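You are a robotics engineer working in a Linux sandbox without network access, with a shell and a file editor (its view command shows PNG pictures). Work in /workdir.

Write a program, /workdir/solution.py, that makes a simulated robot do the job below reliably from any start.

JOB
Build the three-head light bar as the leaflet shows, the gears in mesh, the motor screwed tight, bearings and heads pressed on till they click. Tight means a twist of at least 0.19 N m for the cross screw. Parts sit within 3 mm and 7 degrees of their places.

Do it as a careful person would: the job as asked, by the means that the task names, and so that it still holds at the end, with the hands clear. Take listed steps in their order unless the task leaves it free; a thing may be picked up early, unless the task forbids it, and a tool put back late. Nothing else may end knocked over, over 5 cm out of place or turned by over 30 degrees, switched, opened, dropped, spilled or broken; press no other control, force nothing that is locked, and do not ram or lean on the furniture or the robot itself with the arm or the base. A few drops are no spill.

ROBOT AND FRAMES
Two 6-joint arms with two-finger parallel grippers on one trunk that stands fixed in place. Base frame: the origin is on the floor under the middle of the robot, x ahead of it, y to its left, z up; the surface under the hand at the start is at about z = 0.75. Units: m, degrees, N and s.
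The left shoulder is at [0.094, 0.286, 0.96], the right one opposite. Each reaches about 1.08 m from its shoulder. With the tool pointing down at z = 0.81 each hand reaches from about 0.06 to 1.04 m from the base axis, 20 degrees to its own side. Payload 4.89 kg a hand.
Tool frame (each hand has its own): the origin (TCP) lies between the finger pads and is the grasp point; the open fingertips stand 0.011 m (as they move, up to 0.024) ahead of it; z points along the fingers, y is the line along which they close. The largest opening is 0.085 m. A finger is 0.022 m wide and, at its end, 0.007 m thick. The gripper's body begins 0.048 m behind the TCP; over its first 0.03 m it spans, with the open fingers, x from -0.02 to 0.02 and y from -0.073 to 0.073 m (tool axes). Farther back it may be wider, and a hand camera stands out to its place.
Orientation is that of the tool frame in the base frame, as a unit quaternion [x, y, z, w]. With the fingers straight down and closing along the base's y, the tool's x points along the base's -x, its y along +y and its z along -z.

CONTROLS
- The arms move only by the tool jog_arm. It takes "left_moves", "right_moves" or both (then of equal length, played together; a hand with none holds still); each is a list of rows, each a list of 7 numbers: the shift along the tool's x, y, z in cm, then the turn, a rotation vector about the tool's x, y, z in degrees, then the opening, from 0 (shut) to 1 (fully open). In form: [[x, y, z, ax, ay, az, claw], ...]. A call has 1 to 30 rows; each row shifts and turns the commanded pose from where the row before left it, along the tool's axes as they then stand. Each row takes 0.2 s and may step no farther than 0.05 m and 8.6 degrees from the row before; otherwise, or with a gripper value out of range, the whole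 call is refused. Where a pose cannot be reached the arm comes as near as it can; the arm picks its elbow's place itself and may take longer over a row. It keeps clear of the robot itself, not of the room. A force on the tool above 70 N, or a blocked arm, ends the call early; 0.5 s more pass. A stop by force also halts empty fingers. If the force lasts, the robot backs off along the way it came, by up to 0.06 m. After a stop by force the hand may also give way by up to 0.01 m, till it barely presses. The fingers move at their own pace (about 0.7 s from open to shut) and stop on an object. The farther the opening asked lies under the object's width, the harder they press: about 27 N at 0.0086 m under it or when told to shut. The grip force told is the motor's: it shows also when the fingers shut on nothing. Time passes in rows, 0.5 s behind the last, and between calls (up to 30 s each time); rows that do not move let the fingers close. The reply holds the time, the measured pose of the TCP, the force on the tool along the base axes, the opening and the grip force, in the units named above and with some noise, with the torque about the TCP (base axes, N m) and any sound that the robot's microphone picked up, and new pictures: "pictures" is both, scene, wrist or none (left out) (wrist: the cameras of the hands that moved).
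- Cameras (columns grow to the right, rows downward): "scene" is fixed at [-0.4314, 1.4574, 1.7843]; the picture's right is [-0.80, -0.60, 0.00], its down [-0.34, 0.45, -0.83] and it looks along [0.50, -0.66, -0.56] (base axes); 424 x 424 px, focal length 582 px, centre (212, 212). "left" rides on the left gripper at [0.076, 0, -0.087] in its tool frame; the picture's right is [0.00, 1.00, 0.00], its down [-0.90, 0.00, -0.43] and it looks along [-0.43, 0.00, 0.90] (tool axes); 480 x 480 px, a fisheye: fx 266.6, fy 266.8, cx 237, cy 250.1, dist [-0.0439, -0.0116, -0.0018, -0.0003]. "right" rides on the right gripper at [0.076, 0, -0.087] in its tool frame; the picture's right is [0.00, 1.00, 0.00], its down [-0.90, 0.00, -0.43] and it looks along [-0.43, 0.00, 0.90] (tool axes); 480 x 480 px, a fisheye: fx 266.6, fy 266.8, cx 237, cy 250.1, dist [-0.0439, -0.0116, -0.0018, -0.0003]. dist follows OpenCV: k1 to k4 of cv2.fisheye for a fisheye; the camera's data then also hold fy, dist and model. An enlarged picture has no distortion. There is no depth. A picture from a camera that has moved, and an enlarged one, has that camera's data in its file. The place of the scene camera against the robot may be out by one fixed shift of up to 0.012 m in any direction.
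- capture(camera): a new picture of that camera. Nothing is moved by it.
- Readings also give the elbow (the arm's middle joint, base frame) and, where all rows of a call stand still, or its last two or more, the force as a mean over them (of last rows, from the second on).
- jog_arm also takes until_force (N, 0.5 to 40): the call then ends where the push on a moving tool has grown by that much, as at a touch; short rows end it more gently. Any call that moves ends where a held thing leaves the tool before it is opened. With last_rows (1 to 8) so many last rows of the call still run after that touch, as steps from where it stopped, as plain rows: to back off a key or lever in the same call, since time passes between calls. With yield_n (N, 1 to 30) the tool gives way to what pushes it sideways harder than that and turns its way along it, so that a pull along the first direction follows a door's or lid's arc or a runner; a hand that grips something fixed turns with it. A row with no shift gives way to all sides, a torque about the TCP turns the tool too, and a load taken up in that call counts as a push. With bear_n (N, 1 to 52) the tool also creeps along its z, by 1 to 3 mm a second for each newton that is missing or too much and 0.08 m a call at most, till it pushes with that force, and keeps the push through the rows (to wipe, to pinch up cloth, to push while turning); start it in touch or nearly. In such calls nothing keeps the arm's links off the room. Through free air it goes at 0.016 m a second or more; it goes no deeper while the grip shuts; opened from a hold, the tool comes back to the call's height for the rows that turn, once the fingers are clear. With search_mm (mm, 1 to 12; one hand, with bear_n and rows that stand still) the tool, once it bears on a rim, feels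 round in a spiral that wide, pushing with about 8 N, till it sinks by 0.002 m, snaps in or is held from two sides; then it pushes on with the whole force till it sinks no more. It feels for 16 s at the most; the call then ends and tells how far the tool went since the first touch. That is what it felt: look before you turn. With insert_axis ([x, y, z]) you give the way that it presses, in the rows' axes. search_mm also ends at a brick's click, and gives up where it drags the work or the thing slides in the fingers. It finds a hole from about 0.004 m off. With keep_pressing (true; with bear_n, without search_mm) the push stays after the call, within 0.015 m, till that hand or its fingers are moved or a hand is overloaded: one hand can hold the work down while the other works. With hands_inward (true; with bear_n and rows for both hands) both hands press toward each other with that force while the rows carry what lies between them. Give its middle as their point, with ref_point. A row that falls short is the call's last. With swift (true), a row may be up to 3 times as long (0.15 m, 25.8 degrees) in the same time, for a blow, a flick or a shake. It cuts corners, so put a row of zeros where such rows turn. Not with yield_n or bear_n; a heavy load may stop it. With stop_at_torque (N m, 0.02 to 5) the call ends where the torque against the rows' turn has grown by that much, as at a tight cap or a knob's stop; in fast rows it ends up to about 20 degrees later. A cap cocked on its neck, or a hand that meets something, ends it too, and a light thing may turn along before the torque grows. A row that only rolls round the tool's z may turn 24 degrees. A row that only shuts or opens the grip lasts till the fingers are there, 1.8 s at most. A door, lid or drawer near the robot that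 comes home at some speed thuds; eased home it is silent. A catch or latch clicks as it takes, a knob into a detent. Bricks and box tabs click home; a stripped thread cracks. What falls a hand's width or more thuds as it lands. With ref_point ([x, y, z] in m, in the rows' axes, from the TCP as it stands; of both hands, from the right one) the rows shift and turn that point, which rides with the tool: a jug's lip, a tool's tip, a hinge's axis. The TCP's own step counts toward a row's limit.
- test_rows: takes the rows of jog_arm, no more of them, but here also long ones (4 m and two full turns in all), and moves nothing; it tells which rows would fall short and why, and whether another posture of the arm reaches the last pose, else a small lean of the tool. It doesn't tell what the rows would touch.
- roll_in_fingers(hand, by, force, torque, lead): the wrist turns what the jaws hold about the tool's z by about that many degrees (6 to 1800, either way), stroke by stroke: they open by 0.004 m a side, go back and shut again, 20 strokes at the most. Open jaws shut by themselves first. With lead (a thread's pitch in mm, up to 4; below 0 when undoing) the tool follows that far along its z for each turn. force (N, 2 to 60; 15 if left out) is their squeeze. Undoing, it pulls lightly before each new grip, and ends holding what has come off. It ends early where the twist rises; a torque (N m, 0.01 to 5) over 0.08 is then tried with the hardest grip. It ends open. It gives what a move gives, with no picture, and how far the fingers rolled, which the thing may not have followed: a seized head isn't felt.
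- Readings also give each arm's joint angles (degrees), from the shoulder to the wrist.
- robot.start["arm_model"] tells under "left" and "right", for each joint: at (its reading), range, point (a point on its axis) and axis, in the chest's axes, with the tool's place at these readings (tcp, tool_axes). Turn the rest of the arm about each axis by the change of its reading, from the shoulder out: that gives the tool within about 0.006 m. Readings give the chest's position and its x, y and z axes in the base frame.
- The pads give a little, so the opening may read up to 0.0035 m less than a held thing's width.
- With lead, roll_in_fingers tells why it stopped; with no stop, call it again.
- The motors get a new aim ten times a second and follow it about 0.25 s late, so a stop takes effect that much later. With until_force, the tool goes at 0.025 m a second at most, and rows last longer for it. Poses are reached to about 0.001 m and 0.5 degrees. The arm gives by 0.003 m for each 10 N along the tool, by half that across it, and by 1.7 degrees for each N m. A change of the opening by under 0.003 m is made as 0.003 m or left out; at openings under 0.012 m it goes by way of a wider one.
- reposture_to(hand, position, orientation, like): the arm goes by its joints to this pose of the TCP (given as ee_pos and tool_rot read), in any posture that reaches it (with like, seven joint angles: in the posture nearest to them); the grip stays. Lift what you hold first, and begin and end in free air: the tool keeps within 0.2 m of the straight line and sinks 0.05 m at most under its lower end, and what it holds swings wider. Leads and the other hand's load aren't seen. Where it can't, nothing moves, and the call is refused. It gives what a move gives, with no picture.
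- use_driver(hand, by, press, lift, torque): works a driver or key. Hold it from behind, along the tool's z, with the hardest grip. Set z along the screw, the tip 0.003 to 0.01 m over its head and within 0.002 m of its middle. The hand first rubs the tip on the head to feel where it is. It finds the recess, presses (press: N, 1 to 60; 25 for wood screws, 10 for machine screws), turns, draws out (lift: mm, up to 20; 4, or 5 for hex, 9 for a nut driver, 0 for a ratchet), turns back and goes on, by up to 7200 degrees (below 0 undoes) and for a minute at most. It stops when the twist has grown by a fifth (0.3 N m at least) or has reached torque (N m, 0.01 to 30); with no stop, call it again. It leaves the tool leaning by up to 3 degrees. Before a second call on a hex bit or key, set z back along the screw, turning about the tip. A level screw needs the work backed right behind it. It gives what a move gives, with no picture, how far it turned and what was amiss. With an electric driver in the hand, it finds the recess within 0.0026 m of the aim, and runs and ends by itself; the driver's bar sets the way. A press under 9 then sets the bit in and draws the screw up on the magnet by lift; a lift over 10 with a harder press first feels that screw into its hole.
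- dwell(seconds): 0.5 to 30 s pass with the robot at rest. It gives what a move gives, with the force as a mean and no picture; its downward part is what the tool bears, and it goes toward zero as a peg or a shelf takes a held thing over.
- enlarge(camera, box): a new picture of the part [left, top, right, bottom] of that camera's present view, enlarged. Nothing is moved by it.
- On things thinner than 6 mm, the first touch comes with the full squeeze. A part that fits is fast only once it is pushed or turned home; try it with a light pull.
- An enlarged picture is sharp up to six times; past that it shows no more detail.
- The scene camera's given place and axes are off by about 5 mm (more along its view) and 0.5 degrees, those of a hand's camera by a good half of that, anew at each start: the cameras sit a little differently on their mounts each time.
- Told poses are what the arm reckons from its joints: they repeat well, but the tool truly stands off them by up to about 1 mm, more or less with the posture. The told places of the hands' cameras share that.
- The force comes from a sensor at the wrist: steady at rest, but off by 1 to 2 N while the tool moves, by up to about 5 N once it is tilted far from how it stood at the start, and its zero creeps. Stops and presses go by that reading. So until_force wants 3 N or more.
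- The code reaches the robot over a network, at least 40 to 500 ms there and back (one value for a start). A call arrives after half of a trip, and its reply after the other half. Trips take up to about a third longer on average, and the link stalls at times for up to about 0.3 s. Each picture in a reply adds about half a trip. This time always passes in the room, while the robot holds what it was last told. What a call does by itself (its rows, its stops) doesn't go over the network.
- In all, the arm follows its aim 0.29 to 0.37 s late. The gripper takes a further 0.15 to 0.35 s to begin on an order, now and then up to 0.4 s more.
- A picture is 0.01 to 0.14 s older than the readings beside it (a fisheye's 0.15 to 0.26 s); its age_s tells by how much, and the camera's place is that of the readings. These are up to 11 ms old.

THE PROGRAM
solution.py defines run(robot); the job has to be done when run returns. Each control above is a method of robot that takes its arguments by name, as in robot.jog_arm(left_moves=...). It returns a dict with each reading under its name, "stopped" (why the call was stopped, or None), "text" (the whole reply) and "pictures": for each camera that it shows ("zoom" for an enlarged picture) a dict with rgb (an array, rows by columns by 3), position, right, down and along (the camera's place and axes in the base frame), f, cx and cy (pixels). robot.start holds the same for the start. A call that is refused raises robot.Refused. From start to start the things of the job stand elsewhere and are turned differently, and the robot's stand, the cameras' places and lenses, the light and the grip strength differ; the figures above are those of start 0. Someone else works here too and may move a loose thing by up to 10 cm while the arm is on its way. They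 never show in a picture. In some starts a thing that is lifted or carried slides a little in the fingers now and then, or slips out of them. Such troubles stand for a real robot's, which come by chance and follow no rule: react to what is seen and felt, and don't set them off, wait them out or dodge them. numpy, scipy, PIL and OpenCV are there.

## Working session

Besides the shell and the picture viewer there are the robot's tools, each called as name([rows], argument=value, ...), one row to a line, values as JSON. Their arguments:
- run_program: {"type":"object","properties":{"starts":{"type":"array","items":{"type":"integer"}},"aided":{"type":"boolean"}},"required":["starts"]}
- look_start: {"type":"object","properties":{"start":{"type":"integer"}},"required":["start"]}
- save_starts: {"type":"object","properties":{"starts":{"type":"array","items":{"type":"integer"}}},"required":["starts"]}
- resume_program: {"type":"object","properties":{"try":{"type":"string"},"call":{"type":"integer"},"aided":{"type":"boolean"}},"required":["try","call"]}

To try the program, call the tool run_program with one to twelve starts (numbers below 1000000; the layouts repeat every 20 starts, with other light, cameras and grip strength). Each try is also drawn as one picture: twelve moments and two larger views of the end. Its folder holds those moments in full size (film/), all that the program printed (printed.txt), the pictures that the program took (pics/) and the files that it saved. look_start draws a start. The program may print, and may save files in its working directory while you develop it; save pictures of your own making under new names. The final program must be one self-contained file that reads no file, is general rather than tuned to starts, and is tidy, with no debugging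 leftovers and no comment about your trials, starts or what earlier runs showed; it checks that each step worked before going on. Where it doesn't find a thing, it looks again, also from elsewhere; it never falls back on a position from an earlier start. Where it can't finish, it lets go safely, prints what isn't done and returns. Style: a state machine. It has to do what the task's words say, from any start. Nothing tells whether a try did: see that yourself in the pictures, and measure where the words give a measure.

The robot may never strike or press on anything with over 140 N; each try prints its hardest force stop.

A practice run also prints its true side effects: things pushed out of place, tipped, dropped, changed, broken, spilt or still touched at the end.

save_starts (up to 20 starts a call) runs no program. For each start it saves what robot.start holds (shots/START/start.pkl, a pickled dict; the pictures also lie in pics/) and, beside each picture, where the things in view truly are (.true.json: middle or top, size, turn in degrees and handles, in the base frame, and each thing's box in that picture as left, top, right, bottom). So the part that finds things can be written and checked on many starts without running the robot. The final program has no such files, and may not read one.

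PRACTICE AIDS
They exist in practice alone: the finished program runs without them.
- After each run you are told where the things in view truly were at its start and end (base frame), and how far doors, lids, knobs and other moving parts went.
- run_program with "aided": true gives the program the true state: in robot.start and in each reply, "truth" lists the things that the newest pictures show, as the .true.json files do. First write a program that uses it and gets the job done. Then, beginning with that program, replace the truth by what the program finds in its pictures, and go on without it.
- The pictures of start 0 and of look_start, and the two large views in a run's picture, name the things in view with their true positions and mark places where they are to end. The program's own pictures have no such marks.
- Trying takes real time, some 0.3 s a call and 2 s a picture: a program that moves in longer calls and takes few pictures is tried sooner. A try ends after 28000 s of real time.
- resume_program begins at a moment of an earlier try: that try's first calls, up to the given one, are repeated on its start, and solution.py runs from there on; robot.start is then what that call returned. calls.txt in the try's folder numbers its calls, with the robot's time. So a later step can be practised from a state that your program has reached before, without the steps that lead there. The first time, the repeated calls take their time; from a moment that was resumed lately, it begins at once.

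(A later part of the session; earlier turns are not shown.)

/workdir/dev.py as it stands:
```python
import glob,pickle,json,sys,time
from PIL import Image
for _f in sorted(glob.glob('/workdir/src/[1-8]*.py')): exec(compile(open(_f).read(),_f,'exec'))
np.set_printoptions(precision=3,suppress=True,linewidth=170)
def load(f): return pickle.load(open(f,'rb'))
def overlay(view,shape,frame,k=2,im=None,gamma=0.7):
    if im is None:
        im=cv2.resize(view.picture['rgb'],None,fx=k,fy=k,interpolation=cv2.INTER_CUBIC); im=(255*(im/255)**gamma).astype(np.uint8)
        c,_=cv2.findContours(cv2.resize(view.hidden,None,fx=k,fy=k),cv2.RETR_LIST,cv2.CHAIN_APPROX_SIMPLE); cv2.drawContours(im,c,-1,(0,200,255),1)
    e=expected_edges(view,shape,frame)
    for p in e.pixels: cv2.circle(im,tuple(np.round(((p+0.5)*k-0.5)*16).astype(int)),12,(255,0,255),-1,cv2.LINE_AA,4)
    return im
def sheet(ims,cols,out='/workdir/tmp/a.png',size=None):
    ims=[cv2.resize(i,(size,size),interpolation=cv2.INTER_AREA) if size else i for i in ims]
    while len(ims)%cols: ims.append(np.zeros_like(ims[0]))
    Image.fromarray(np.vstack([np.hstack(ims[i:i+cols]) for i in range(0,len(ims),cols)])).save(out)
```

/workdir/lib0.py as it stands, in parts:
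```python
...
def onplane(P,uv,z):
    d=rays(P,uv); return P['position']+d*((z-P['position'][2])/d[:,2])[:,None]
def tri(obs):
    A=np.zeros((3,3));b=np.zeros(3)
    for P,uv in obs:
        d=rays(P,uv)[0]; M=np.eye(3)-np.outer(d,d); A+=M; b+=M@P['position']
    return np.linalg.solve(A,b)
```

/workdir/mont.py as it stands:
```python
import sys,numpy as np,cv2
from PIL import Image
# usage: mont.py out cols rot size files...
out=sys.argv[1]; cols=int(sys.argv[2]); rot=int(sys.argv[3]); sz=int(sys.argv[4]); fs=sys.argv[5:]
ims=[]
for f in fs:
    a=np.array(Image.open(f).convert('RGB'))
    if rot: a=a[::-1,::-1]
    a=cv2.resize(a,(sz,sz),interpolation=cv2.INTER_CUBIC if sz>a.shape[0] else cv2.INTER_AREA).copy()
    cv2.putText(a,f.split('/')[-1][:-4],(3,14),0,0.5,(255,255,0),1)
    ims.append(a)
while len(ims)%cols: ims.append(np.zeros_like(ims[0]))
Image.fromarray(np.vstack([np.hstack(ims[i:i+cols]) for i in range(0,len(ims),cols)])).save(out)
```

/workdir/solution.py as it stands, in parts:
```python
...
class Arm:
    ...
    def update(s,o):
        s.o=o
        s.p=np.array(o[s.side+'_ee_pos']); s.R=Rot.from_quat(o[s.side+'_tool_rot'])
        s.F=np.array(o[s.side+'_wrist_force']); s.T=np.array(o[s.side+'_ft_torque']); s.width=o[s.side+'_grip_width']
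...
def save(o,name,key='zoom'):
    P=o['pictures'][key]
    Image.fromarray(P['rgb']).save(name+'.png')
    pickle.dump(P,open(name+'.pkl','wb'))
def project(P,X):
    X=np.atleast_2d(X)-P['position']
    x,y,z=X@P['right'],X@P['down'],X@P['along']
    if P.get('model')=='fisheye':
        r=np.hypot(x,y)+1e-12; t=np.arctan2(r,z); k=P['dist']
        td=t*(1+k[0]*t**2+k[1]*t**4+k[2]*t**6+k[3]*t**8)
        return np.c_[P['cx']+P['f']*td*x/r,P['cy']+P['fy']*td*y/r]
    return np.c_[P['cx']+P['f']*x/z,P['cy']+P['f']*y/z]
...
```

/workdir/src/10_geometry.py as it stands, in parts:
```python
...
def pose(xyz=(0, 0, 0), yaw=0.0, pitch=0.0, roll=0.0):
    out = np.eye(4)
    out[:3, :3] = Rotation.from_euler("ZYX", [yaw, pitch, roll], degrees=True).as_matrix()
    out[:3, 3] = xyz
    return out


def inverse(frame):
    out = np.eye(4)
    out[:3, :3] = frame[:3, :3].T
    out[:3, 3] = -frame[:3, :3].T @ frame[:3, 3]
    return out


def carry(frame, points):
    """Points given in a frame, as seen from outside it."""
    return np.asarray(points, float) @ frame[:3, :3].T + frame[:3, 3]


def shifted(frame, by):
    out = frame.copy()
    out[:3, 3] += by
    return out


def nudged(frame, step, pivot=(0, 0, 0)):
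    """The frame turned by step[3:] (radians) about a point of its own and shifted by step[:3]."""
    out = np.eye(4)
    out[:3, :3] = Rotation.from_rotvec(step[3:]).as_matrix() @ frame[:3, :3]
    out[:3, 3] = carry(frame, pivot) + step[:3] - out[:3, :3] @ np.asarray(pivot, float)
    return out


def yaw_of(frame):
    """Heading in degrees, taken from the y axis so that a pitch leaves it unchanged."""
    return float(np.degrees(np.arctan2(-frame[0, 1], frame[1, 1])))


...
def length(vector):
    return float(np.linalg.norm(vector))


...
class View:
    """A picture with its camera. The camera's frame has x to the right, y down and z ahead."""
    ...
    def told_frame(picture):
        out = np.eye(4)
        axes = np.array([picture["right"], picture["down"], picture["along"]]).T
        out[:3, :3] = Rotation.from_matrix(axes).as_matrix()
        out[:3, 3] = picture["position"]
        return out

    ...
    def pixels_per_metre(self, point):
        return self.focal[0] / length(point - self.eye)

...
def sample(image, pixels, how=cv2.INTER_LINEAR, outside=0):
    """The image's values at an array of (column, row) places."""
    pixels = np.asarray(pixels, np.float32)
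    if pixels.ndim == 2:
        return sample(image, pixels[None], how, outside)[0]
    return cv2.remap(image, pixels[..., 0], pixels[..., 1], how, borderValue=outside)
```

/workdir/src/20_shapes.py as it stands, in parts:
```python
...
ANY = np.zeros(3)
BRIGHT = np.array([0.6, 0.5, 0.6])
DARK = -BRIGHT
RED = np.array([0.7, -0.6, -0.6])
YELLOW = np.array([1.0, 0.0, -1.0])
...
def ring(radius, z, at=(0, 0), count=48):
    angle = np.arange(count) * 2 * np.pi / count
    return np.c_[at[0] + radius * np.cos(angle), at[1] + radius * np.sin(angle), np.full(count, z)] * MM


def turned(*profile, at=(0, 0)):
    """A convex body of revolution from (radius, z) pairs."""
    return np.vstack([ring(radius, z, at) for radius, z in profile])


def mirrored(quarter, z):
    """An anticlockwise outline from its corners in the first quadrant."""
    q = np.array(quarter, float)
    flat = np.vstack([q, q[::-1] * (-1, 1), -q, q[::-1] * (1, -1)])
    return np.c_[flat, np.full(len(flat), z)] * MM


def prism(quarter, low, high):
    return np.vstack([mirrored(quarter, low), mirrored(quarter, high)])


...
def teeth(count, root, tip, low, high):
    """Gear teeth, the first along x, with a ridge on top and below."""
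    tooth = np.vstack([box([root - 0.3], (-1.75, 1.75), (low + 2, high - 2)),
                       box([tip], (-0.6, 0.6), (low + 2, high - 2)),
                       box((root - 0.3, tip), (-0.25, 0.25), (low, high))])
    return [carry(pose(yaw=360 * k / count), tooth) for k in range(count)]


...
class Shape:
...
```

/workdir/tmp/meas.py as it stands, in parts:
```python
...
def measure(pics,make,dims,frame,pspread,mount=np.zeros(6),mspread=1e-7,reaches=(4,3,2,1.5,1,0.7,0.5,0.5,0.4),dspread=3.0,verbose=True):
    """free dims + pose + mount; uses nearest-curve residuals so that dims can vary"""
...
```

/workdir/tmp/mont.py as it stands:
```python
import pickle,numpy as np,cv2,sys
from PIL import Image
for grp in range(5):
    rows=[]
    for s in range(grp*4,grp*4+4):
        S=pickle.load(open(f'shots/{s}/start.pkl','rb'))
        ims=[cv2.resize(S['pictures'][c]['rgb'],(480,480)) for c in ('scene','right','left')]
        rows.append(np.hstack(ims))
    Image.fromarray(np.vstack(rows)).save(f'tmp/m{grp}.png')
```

View /workdir/tmp/a.png

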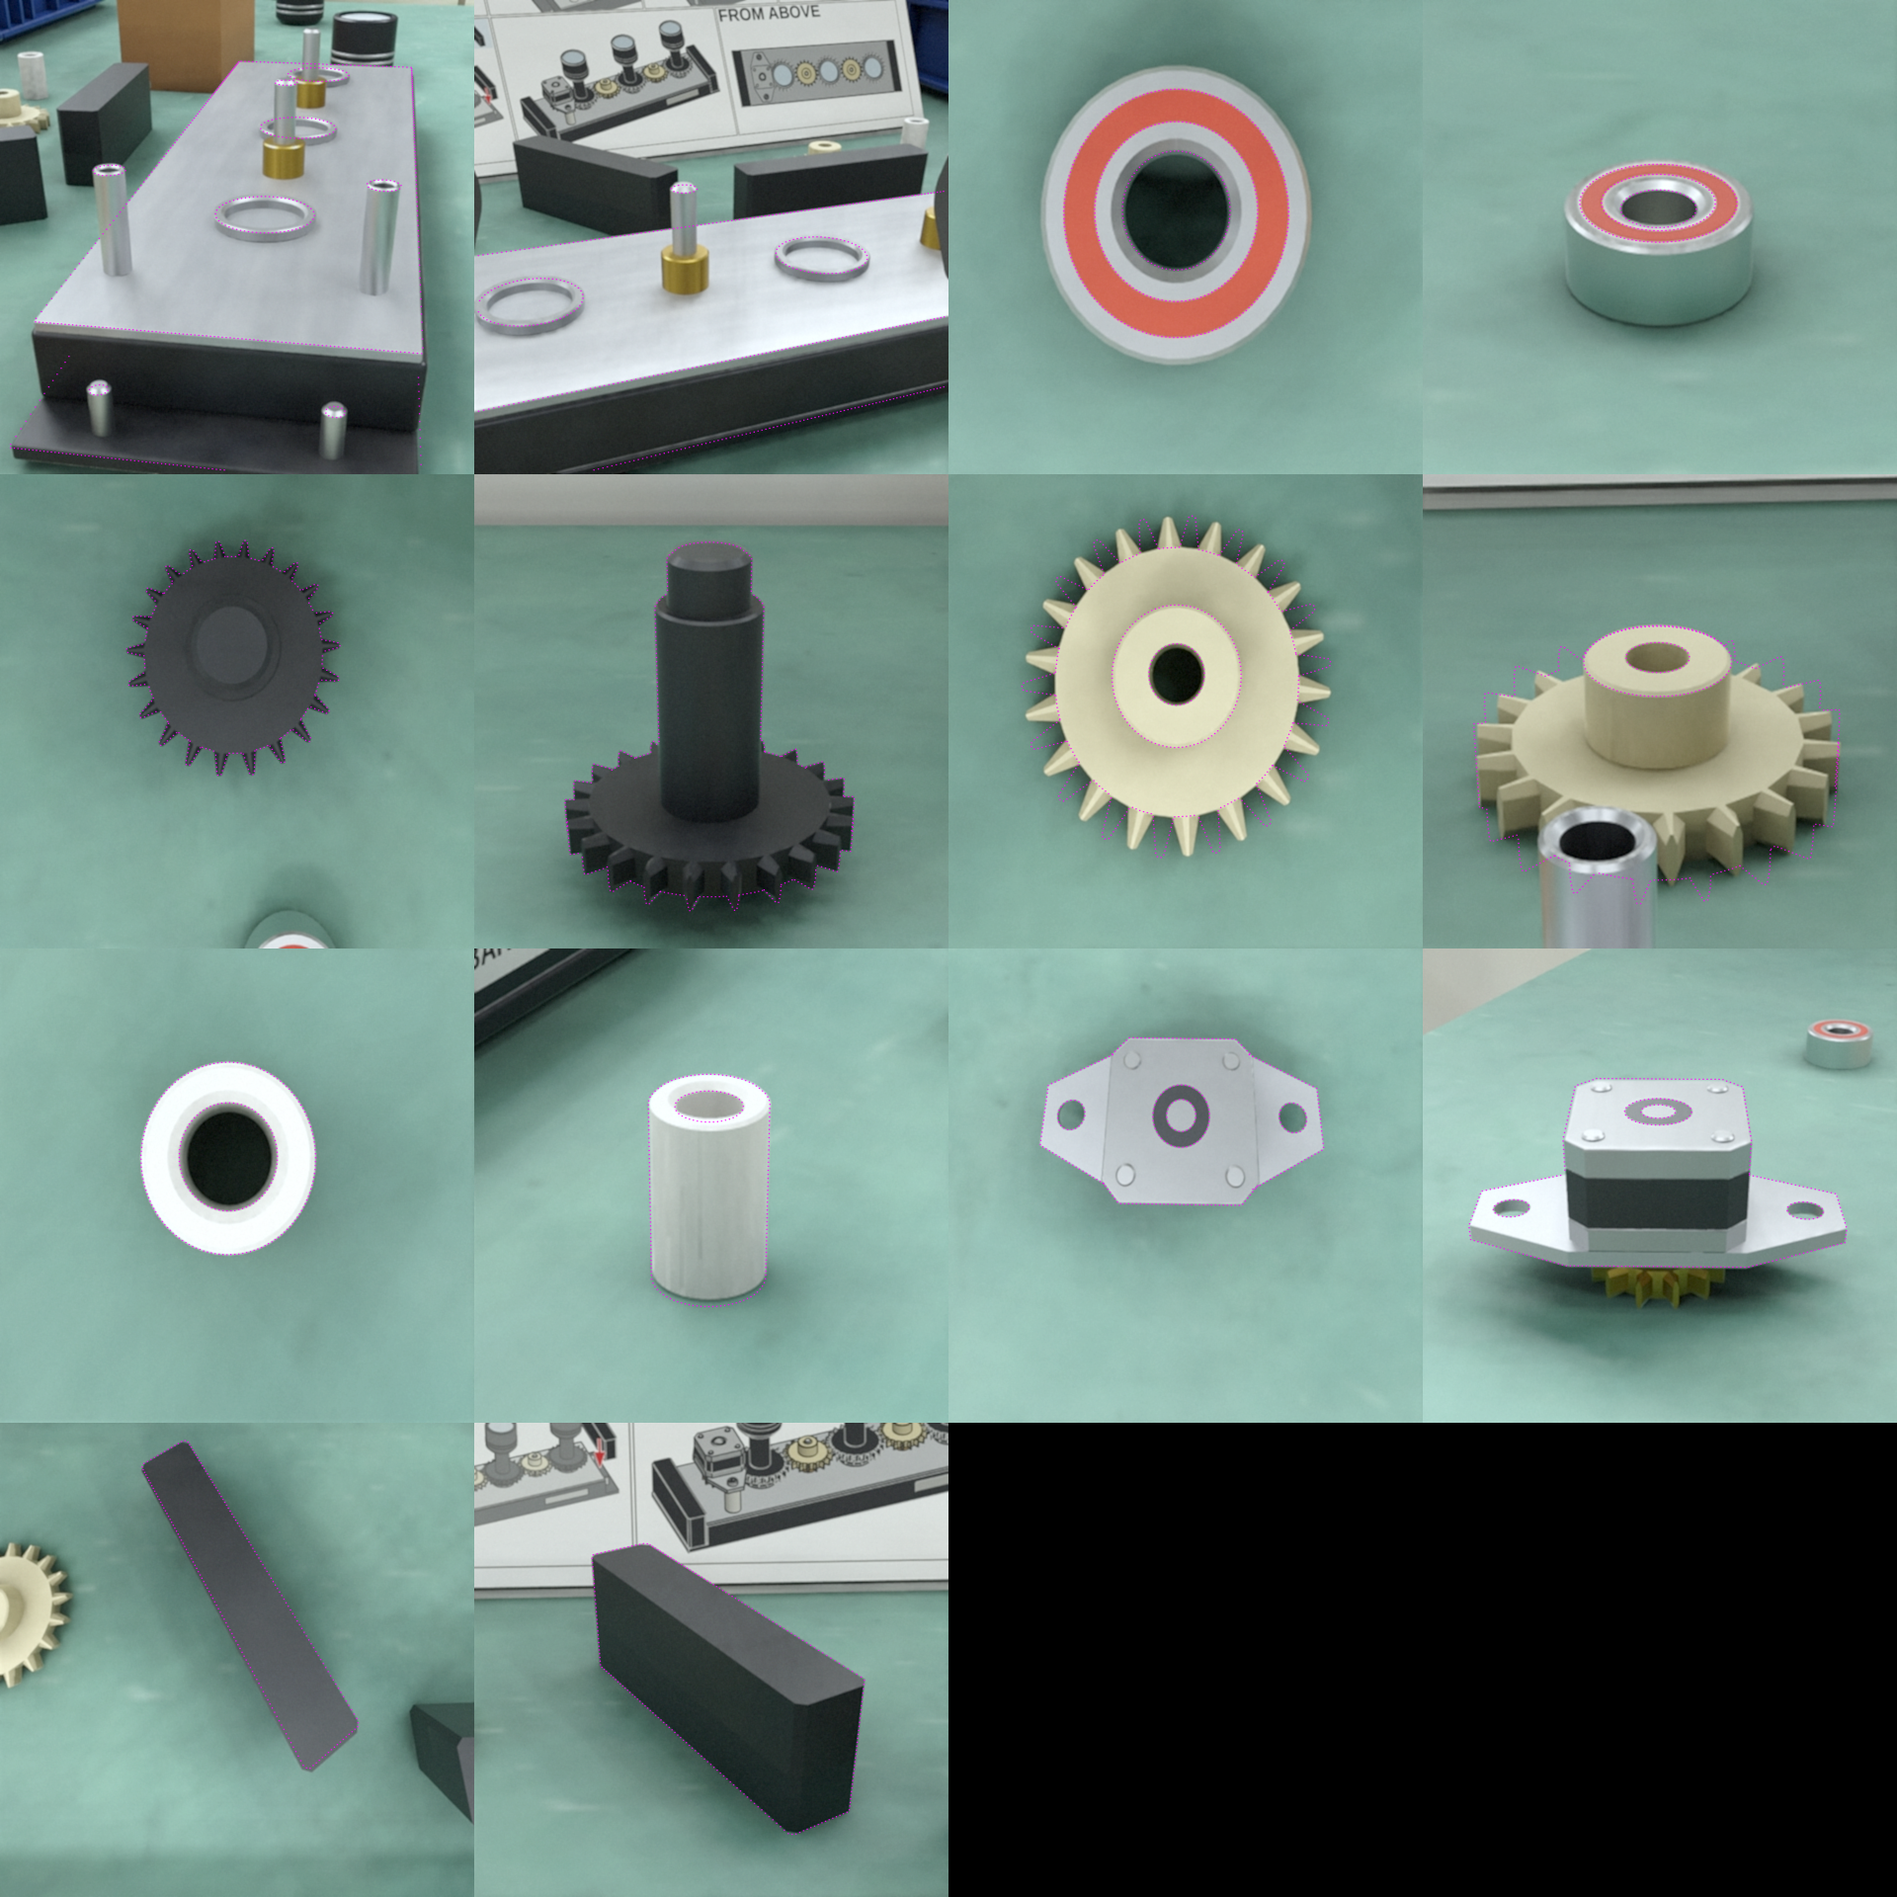

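```bash
cd /workdir
cat >> src/20_shapes.py <<'E'


SEATS_X = (-85.0, 18.0, 121.0)
IDLERS_X = (-33.5, 69.5)
MOTOR_X = -129.0
POSTS = ((MOTOR_X, -37.0), (MOTOR_X, 37.0))
ENDS_X = (-173.6, 173.6)
PINS = tuple(itertools.product(ENDS_X, (-30.0, 30.0)))

CHASSIS = Shape(
    [prism([(183.7, 52.2)], 0, 7), prism([(162.6, 50)], 7, 33), prism([(162.6, 52)], 7, 30)]
    + [turned((16.3, 33), (16.3, 37), at=(x, 0)) for x in SEATS_X]
    + [turned((8, 33), (8, 45), at=(x, 0)) for x in IDLERS_X]
    + [turned((4, 45), (4, 67), at=(x, 0)) for x in IDLERS_X]
    + [turned((4.2, 33), (4.2, 63.4), at=at) for at in POSTS]
    + [turned((3, 7), (3, 21.5), at=at) for at in PINS],
    marks=[(mirrored([(162.6, 50)], 33), BRIGHT)]
    + [(ring(16.25, 36.2, (x, 0)), ANY) for x in SEATS_X]
    + [(ring(7.7, 45, (x, 0)), YELLOW) for x in IDLERS_X]
    + [(ring(2.75, 62.7, at), DARK) for at in POSTS])
BEARING = Shape(
    [turned((13, 0), (13, 11.4), (12.4, 12))],
    marks=[(ring(10.75, 12.1), RED), (ring(7.8, 12.1), -RED), (ring(5.2, 11), DARK)])
SPINDLE = Shape(
    [turned((5, 0), (5, 10)), turned((25.5, 10), (25.5, 18)), turned((10.4, 18), (10.4, 59.3), (9.6, 60)),
     turned((7.9, 60), (7.9, 68.7), (6.5, 70))] + teeth(22, 25.5, 30.6, 10, 18), DARK)
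IDLER = Shape(
    [turned((20.5, 0), (20.5, 8)), turned((10.3, 8), (10.3, 19.4), (9.7, 20))] + teeth(18, 20.5, 25.6, 0, 8),
    YELLOW, [(ring(4.3, 20), DARK)])
SLEEVE = Shape([turned((8.05, 0), (8.05, 26.1), (7.45, 26.7))], BRIGHT, [(ring(4.55, 25.6), DARK)])
MOTOR = Shape(
    [prism([(21, 16), (16, 21)], 18.7, 45), prism([(21, 21.5), (9.1, 46.1)], 14.7, 18.7), turned((13, 0), (13, 14.7))],
    ANY, [(ring(7.95, 45), DARK), (ring(4.05, 45), BRIGHT)] + [(ring(4.55, 18.7, (0, y)), ANY) for _, y in POSTS])
SCREW = Shape([turned((2.4, 0), (2.4, 12)), turned((4.75, 12), (4.75, 14.8), (3.9, 16))], ANY)
HEAD = Shape([turned((18, 0), (18, 8)), turned((23, 8), (23, 39.2), (22.2, 40))], DARK, [(ring(18.8, 38), BRIGHT)])
BLOCK = Shape([prism([(9.7, 50.4), (8.4, 51.7)], 0, 36)], DARK)
E
cat > src/50_arm.py <<'E'


# ---------------------------------------------------------------------------------------------
# One arm with its gripper and camera
# ---------------------------------------------------------------------------------------------

FLIP = np.diag([-1.0, 1.0, -1.0])       # between the tool's axes and the hand frame's
WIDEST = 0.085
CALL_ROWS = 30


class Trouble(Exception):
    """A step did not go as planned."""


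class Arm:
    def __init__(self, robot, side):
        self.robot, self.side = robot, side
        self.read(robot.start)
        self.aim = self.frame.copy()
        self.opening = min(self.width, WIDEST)
        self.lens = robot.start["pictures"][side]
        self.told_mount = inverse(self.frame) @ View.told_frame(self.lens)
        self.mount_error = np.eye(4)
        self.calibrated = False
        self._take_model(robot.start["arm_model"][side], np.array(robot.start["chest position"]))

    def _take_model(self, model, chest):
        points, across = np.array(model["point"]), np.array(model["axis"][1])
        links = np.diff(points[[1, 3, 4]], axis=0)
        self.base = chest + points[0]
        self.span = np.linalg.norm(links - np.outer(links @ across, across), axis=1).sum()
        self.side_offset = (points[6] - points[0]) @ across
        self.wrist_link = abs((points[6] - points[5]) @ model["axis"][5])
        self.hand_length = abs((points[5] - model["tcp"]) @ model["axis"][6])

    def read(self, reply):
        self.reply = reply
        self.frame = pose(reply[self.side + "_ee_pos"])
        self.frame[:3, :3] = Rotation.from_quat(reply[self.side + "_tool_rot"]).as_matrix() @ FLIP
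        self.force = np.array(reply.get(self.side + "_mean force", reply[self.side + "_wrist_force"]))
        self.width = reply[self.side + "_grip_width"]
        return reply

    # -- moving

    def row(self, start, end):
        step = inverse(start) @ end
        turn = Rotation.from_matrix(step[:3, :3]).as_rotvec(degrees=True)
        return [*(100 * FLIP @ step[:3, 3]).tolist(), *(FLIP @ turn).tolist(), float(self.opening / WIDEST)]

    def rows(self, frames, stride):
        """Rows that lead from the present aim through the frames, no longer than the stride."""
        marks = [self.aim]
        for end in frames:
            start = marks[-1]
            move = np.r_[end[:3, 3] - start[:3, 3], Rotation.from_matrix(end[:3, :3] @ start[:3, :3].T).as_rotvec()]
            count = int(np.ceil(max(length(move[:3]) / stride, np.degrees(length(move[3:])) / 8.4, 1)))
            marks += [nudged(start, move * k / count) for k in range(1, count + 1)]
        return [self.row(a, b) for a, b in zip(marks, marks[1:])]

    def follow(self, frames, stride=0.045, rest=0, **options):
        """Moves through the frames. Without force options, a stop or a shortfall is trouble."""
        rows = self.rows([*frames, *[frames[-1]] * rest], stride)
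        self.aim = frames[-1].copy()
        for first in range(0, len(rows), CALL_ROWS):
            moves = {self.side + "_moves": rows[first:first + CALL_ROWS]}
            reply = self.read(self.robot.jog_arm(**moves, **options))
            if reply["stopped"] or options:
                self.anchor()
                if not options:
                    raise Trouble(f"the {self.side} arm stopped: {reply['stopped']}")
                break
        return reply

    def anchor(self):
        """Takes the aim from the readings, allowing for how far the arm gives under its load."""
        self.aim = shifted(self.frame, -self.force * (0.15, 0.15, 0.3) * MM * (length(self.force) > 3))

    def set_opening(self, opening, rest=0):
        self.opening = float(np.clip(opening, 0, WIDEST))
        return self.follow([self.aim], rest=rest)

    # -- looking

    @property
    def mount(self):
        return self.told_mount @ self.mount_error

    def _view(self, picture):
        return View(picture, View.told_frame(picture) @ self.mount_error)

    def wide_view(self):
        return self._view(self.robot.capture(camera=self.side)["pictures"][self.side])

    def close_view(self, points, margin):
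        """An enlarged picture that shows the points with a margin round them."""
        camera = View(self.lens, self.frame @ self.mount)
        points = np.atleast_2d(points)
        pixels = camera.project(points)
        extra = margin * camera.pixels_per_metre(points.mean(0))
        low = np.clip(pixels.min(0) - extra, (95, 45), (355, 400))
        high = np.clip(pixels.max(0) + extra, low + 30, (385, 430))
        reply = self.robot.enlarge(camera=self.side, box=[int(round(v)) for v in (*low, *high)])
        return self._view(reply["pictures"]["zoom"])
E
cat > devlog.py <<'E'


# ---- development only ----
import pickle as _pk, time as _time
def _extra(o):
    return [l for l in o['text'].split('\n') if not l.startswith(('left_','right_','chest','time_s','left joints allow','right joints allow','taken')) and 'has an f, cx' not in l]
def rep(A,tag=''):
    o=A.reply
    print(f"{tag:14s} t{o['time_s']:.0f} {A.side[0]} p",(A.frame[:3,3]*1000).round(1),'aim-p',((A.aim-A.frame)[:3,3]*1000).round(1),'F',A.force,'T',o[A.side+'_ft_torque'],'w',A.width,'g',o[A.side+'_finger_force'],_extra(o) or '')
def keep(view,name,A=None,**kw):
    from PIL import Image
    P=dict(view.picture); P.update(kw); P['frame']=view.frame
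    if A: P.update(hand=A.frame,width=A.width,told_mount=A.told_mount,mount_error=A.mount_error)
    _pk.dump(P,open(name+'.pkl','wb')); Image.fromarray(P['rgb']).save(name+'.png')
    return view
E
cat > exp1.py <<'E'
def run(robot):
    L=Arm(robot,'left'); R=Arm(robot,'right')
    print(L.base,L.span,L.side_offset,L.wrist_link,L.hand_length,R.side_offset)
    # reach map
    for z in (0.775,0.90):
      for yaw in (0,90,-90,170):
        line=''
        for y in (0.2,0.3,0.38,0.46,0.56):
            fr=[pose([0.45,y,z+0.1],yaw)]+[pose([x,y,z],yaw) for x in np.arange(0.40,0.15,-0.01)]
            rows=[L.row(a,b) for a,b in zip([L.aim]+fr,fr)]
            t=robot.test_rows(left_moves=rows)['text']
            print(z,yaw,y,t[:60],'...',t[t.find('('):][:110])
    # right cam calibration on head + screw
    k=0
    for X,rad in (([0.6204,-0.2527,0.775],0.035),):
        for yaw,h,pit,off in ((0,0.08,0,0.076),(90,0.08,0,0.076),(-90,0.08,0,0.076),(-150,0.08,0,0.076),(0,0.22,0,0.076),(-90,0.22,0,0.0),(0,0.07,0,-0.03),(0,0.07,-40,-0.08),(-90,0.07,-40,-0.08)):
            if yaw==-90 and pit: yaw=-45
            F=pose(np.r_[X[:2],0.75+h],yaw)@pose([off,0,0],0,pit)
            R.follow([shifted(R.aim,[0,0,max(0,0.87-R.aim[2,3])]),shifted(F,[0,0,max(0,0.87-F[2,3])]),F],rest=4)
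            keep(R.close_view(X,rad),f'head{k}',R); k+=1
    k=0
    X=[0.646,-0.1055,0.758]
    for yaw,h,pit,off in ((90,0.03,0,-0.06),(90,0.04,-35,-0.06),(180,0.04,0,0.0)):
        F=pose(np.r_[X[:2],0.75+h],yaw)@pose([off,0.04*(yaw==180),0],0,pit)
        R.follow([shifted(R.aim,[0,0,0.05]),pose([0.6,-0.2,0.88],(yaw_of(R.aim)+yaw)/2),shifted(F,[0,0,0.08]),F],rest=4)
        keep(R.close_view(X,0.012),f'screw{k}',R); k+=1
    R.follow([shifted(R.aim,[0,-0.03,0.1]),pose([0.5,-0.15,0.95],90),pose([0.5,-0.08,0.99],90,-64)],rest=3)
    for yaw,ops in ((90,(0.085,0.045,0.02,0.0)),(0,(0.03,))):
        L.follow([pose([0.5,0.15,0.9],yaw)],rest=2)
        for op in ops:
            L.set_opening(op,rest=3); rep(L,'open')
            keep(R.close_view([0.5,0.15,0.96],0.105),f'grip{yaw}_{op*1000:.0f}',R,other=L.frame,ow=L.width)
            if yaw==90: keep(L.close_view(L.frame[:3,3],0.055),f'own{op*1000:.0f}',L)
    keep(R.wide_view(),'wide',R,other=L.frame,ow=L.width)
E
cat src/[1-5]*.py devlog.py exp1.py > solution.py
```

```text
(no output)
```

run_program(starts=[0], aided=true)

```text
start 0: the program ran to its end; ended at 89 s after 82 calls; force stops 0; side effects: none; picture: runs/007_start0/film.png
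truly, at the start (base frame, m): short bar chassis middle [0.563, 0.255, 0.783], turned -89.0 degrees; geared spindle middle [0.81, 0.548, 0.785], turned 124.0 degrees; geared spindle middle [0.439, 0.401, 0.785], turned 64.0 degrees; geared spindle middle [0.42, 0.533, 0.785], turned -135.0 degrees; idler gear middle [0.707, 0.381, 0.76], turned -46.0 degrees; motor sleeve middle [0.444, 0.2, 0.763], turned 49.0 degrees; end block middle [0.718, 0.29, 0.768], turned -57.0 degrees; idler gear middle [0.747, 0.138, 0.76], turned -29.0 degrees; motor sleeve middle [0.758, 0.065, 0.763], turned -44.0 degrees; end block middle [0.67, 0.175, 0.768], turned 2.0 degrees; drive motor middle [0.465, 0.729, 0.772], turned -157.0 degrees; ball bearing middle [0.498, 0.58, 0.756], turned -11.0 degrees; beam head middle [0.422, -0.107, 0.77], turned 120.0 degrees; ball bearing middle [0.735, 0.533, 0.756], turned -36.0 degrees; beam head middle [0.549, -0.04, 0.77], turned -2.0 degrees; ball bearing middle [0.642, 0.726, 0.756], turned -75.0 degrees
truly, at the end (base frame, m): short bar chassis middle [0.563, 0.255, 0.783], turned -89.0 degrees; geared spindle middle [0.81, 0.548, 0.785], turned 124.0 degrees; geared spindle middle [0.439, 0.401, 0.785], turned 64.0 degrees; geared spindle middle [0.42, 0.533, 0.785], turned -135.0 degrees; idler gear middle [0.707, 0.381, 0.76], turned -46.0 degrees; motor sleeve middle [0.444, 0.2, 0.763], turned 49.0 degrees; end block middle [0.718, 0.29, 0.768], turned -57.0 degrees; idler gear middle [0.747, 0.138, 0.76], turned -29.0 degrees; motor sleeve middle [0.758, 0.065, 0.763], turned -44.0 degrees; end block middle [0.67, 0.175, 0.768], turned 2.0 degrees; drive motor middle [0.465, 0.729, 0.772], turned -157.0 degrees; ball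 bearing middle [0.498, 0.58, 0.756], turned -11.0 degrees; beam head middle [0.422, -0.107, 0.77], turned 120.0 degrees; ball bearing middle [0.735, 0.533, 0.756], turned -36.0 degrees; beam head middle [0.549, -0.04, 0.77], turned -2.0 degrees; ball bearing middle [0.642, 0.726, 0.756], turned -75.0 degrees
hort: row 20, 21, 22, 23, 24, 25, 26 ( ... (row 20: the arm would meet the robot's body; short by 0.008 m and 0.0 degrees; no clear posture reaches the l
0.9 -90 0.2 every row is in reach ... h
0.9 -90 0.3 left hand would fall short: row 19, 20, 21, 22, 23, 24, 25,  ... (row 19: the arm would meet the robot's body; short by 0.005 m and 0.0 degrees; no clear posture reaches the l
0.9 -90 0.38 left hand would fall short: row 17, 18, 19, 20, 21, 22, 23,  ... (row 17: the arm would meet the robot's body; short by 0.011 m and 0.0 degrees; no clear posture reaches the l
0.9 -90 0.46 left hand would fall short: row 18, 19, 20, 21, 22, 23, 24,  ... (row 18: the arm would meet the robot's body; short by 0.009 m and 0.0 degrees; no clear posture reaches the l
0.9 -90 0.56 left hand would fall short: row 22, 23, 24, 25, 26 (row 22:  ... (row 22: joint 6 at its end (1 is at the shoulder); short by 0.005 m and 0.0 degrees; no clear posture reaches
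0.9 170 0.2 left hand would fall short: row 1, 2, 3, 4, 5, 6, 7, 8, 9, 1 ... (row 1: joint 6 at its end (1 is at the shoulder); short by 0.008 m and 6.0 degrees; another posture of the ar
0.9 170 0.3 left hand would fall short: row 21, 22, 23, 24, 25, 26 (row  ... (row 21: the arm would meet the robot's body; short by 0.004 m and 0.0 degrees; no clear posture reaches the l
0.9 170 0.38 left hand would fall short: row 18, 19, 20, 21, 22, 23, 24,  ... (row 18: the arm would meet the robot's body; short by 0.006 m and 0.0 degrees; no clear posture reaches the l
0.9 170 0.46 left hand would fall short: row 17, 18, 19, 20, 21, 22, 23,  ... (row 17: the arm would meet the robot's body; short by 0.012 m and 0.0 degrees; no clear posture reaches the l
0.9 170 0.56 left hand would fall short: row 21, 22, 23, 24, 25, 26 (row  ... (row 21: the arm would meet the robot's body; short by 0.007 m and 0.0 degrees; no clear posture reaches the l
open           t74 l p [500.1 149.7 899.9] aim-p [-0.1  0.3  0.1] F [0.38 0.38 0.32] T [-0.04, 0.08, 0.01] w 0.0852 g 0.1 
open           t76 l p [500.1 149.6 899.9] aim-p [-0.1  0.4  0.1] F [0.4  0.38 0.3 ] T [-0.05, 0.08, 0.01] w 0.0452 g 0.2 
open           t79 l p [500.1 149.6 899.9] aim-p [-0.1  0.4  0.1] F [0.39 0.4  0.32] T [-0.06, 0.1, 0.0] w 0.0204 g 0.1 
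open           t82 l p [500.1 149.7 899.9] aim-p [-0.1  0.3  0.1] F [0.39 0.42 0.34] T [-0.07, 0.07, 0.01] w 0.0 g 19.6 
open           t88 l p [500.2 149.6 900.1] aim-p [-0.2  0.4 -0.1] F [0.44 0.37 0.37] T [-0.05, 0.09, 0.0] w 0.03 g 0.0
```

```bash
cd /workdir
cd runs/007_start0; head -1 printed.txt; sed -n 2,41p printed.txt | sed -E 's/left hand would fall short.*\.\.\. \(//; s/;.*//' | paste - - - - - | sed 's/the arm would meet the robot.s //g; s/every row is in reach ... h/ok/g; s/at its end (1 is at the shoulder)//g'; python3 ../../mont.py ../../tmp/a.png 4 1 400 grip90_{85,45,20,0}.png grip0_30.png own{85,20}.png head7.png
```

```text
[0.06   0.4202 0.9599] 0.8169977502424027 -0.13402731 0.10000169000000003 0.24204372 0.13398907
0.775 0 0.2 row 21: body	0.775 0 0.3 row 12: body	0.775 0 0.38 row 10: body	0.775 0 0.46 row 10: body	0.775 0 0.56 row 13: body
0.775 90 0.2 row 21: body	0.775 90 0.3 row 12: body	0.775 90 0.38 row 10: body	0.775 90 0.46 row 10: body	0.775 90 0.56 row 13: body
0.775 -90 0.2 row 21: body	0.775 -90 0.3 row 12: body	0.775 -90 0.38 row 10: body	0.775 -90 0.46 row 10: body	0.775 -90 0.56 row 13: body
0.775 170 0.2 row 1: joint 6 	0.775 170 0.3 row 12: body	0.775 170 0.38 row 10: body	0.775 170 0.46 row 10: body	0.775 170 0.56 row 14: body
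0.9 0 0.2 ok	0.9 0 0.3 row 18: body	0.9 0 0.38 row 16: body	0.9 0 0.46 row 17: body	0.9 0 0.56 row 21: body
0.9 90 0.2 ok	0.9 90 0.3 row 19: body	0.9 90 0.38 row 17: body	0.9 90 0.46 row 17: body	0.9 90 0.56 row 20: body
0.9 -90 0.2 ok	0.9 -90 0.3 row 19: body	0.9 -90 0.38 row 17: body	0.9 -90 0.46 row 18: body	0.9 -90 0.56 row 22: joint 6 
0.9 170 0.2 row 1: joint 6 	0.9 170 0.3 row 21: body	0.9 170 0.38 row 18: body	0.9 170 0.46 row 17: body	0.9 170 0.56 row 21: body
```

View /workdir/tmp/a.png

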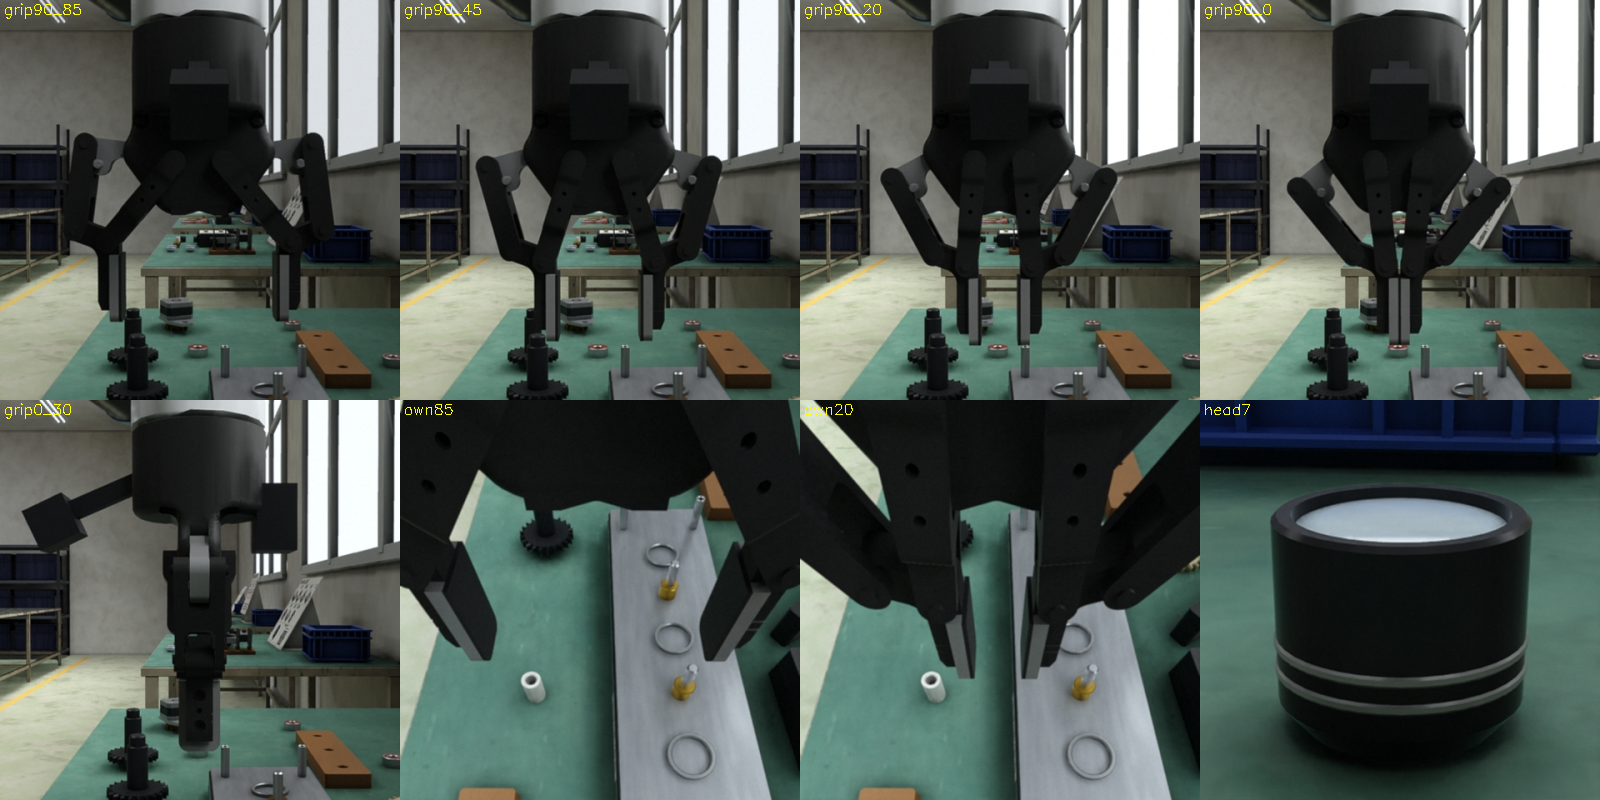

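```bash
cd /workdir/tmp; cat >> meas.py <<'E'
def elevation(view,frame,us,vs,ppm=4,grid=10,gamma=0.5):
    """picture mapped on the frame's y-z plane, mm grid"""
    u=np.arange(us[0],us[1],1/ppm); v=np.arange(vs[1],vs[0],-1/ppm)
    U,V=np.meshgrid(u,v); X=carry(frame,np.stack([0*U,U,V],-1)*MM)
    im=sample(view.picture['rgb'],view.project(X),cv2.INTER_CUBIC); im=(255*(im/255)**gamma).astype(np.uint8); ov=im.copy()
    for a in range(int(np.ceil(us[0]/grid))*grid,us[1],grid): c=int((a-us[0])*ppm); cv2.line(ov,(c,0),(c,9999),(255,0,0) if a else (255,255,0)); cv2.putText(im,str(a),(c,10),0,0.33,(255,255,0))
    for a in range(int(np.ceil(vs[0]/grid))*grid,vs[1],grid): c=int((vs[1]-a)*ppm); cv2.line(ov,(0,c),(9999,c),(255,0,0) if a else (255,255,0)); cv2.putText(im,str(a),(0,c),0,0.33,(255,255,0))
    return cv2.addWeighted(im,0.7,ov,0.3,0)
def facing(view,p): d=np.array(p)-view.eye; return pose(p,np.degrees(np.arctan2(d[1],d[0])))
E
cat > t4.py <<'E'
from meas import *
D='/workdir/runs/007_start0/'
P=[load(D+f'head{i}.pkl') for i in range(9)]
def head(r,r0,z0,c,rl,zl): return Shape([turned((r0,0),(r,z0),(r,40-c),(r-c,40))],DARK,[(ring(rl,zl),BRIGHT)])
views,sh,fr,M=measure(P,head,dict(r=23,r0=17,z0=7,c=1,rl=18.8,zl=38),pose([0.6204,-0.2527,0.75]),[3,3,1e-4,1e-5,1e-5,1e-5],mspread=np.r_[[0.004]*3,[0.008]*3],reaches=(7,6,5,4,3,2,1.5,1,0.7,0.5,0.5),dspread=1)
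P=[load(D+f'screw{i}.pkl') for i in range(3)]+[load('/workdir/runs/005_start0/screw_top.pkl')]
def screw(rs,z1,r,z2,rt,z3): return Shape([turned((rs,0),(rs,z1)),turned((r,z1),(r,z2),(rt,z3))],ANY,[(ring(rt,z3),ANY)])
v2,sh2,fr2,_=measure(P,screw,dict(rs=2.4,z1=12,r=4.75,z2=14.8,rt=3.9,z3=16),pose([0.646,-0.1055,0.75]),[3,3,1e-4,1e-5,1e-5,1e-5],mount=M,reaches=(3,2.5,2,1.5,1,0.7,0.5,0.3,0.3),dspread=1)
def V(n,D=D): p=load(D+n+'.pkl'); return View(p,View.told_frame(p)@nudged(np.eye(4),M))
a=[elevation(V('grip90_85'),pose([0.5,0.15-0.011,0.9],90),(-10,80),(-30,140)),elevation(V('grip90_45'),pose([0.5,0.15-0.011,0.9],90),(-10,80),(-30,140)),elevation(V('grip90_20'),pose([0.5,0.15-0.011,0.9],90),(-10,80),(-30,140)),elevation(V('grip0_30'),pose([0.5,0.15-0.012,0.9],-90),(-105,65),(-30,140))]
v=V('driver_side','/workdir/runs/005_start0/'); 
import lib0
def asP(v): return dict(v.picture,position=v.eye,right=v.frame[:3,0],down=v.frame[:3,1],along=v.frame[:3,2])
vt=V('driver_top','/workdir/runs/005_start0/')
h=lib0.tri([(asP(v),[480-133,480-286]),(asP(vt),[480-98,480-250])]); print('hole',h)
cs=[lib0.onplane(asP(v),[480-u,480-w],h[2])[0] for u,w in ((56,266),(161,247),(226,310),(95,345))]; print([length(cs[i]-cs[i-1]) for i in range(4)],np.mean(cs,0))
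b=[elevation(v2[1],facing(v2[1],fr2[:3,3]),(-8,8),(-3,21),ppm=25,grid=2,gamma=0.8),elevation(views[7],facing(views[7],fr[:3,3]),(-28,28),(-10,50),ppm=10,grid=5),elevation(v,facing(v,[h[0],h[1],0.75]),(-25,25),(65,215),ppm=4,gamma=0.8),cv2.resize(overlay(v2[0],sh2,fr2)[::-1,::-1],(600,600))]
Image.fromarray(np.vstack([np.hstack(a),np.hstack(b)])).save('a.png')
E
time python3 t4.py
```

```text
med res px 1.204 pos [ 620.117 -253.148  750.   ] yaw -0.0 tilt 0.0
mount array([ 0.102,  0.817, -1.483,  7.431, -1.982, -2.34 ]) [0.016 0.027 0.033 0.114 0.093 0.124]
{'r': (22.96, 0.03), 'r0': (19.24, 0.06), 'z0': (18.49, 0.21), 'c': (-0.02, 0.03), 'rl': (18.6, 0.01), 'zl': (39.79, 0.03)}
med res px 1.288 pos [ 645.214 -106.306  750.   ] yaw -0.0 tilt 0.0
{'rs': (1.51, 0.01), 'z1': (12.98, 0.11), 'r': (2.04, 0.07), 'z2': (14.8, 1.0), 'rt': (3.65, 0.01), 'z3': (18.33, 0.02)}
hole [0.643 0.037 0.819]
[0.10463858303540119, 0.06990005748306617, 0.10227264262219854, 0.06986445572232214] [0.643 0.036 0.819]
real	0m3.294s
user	0m4.476s
sys	0m0.140s
```

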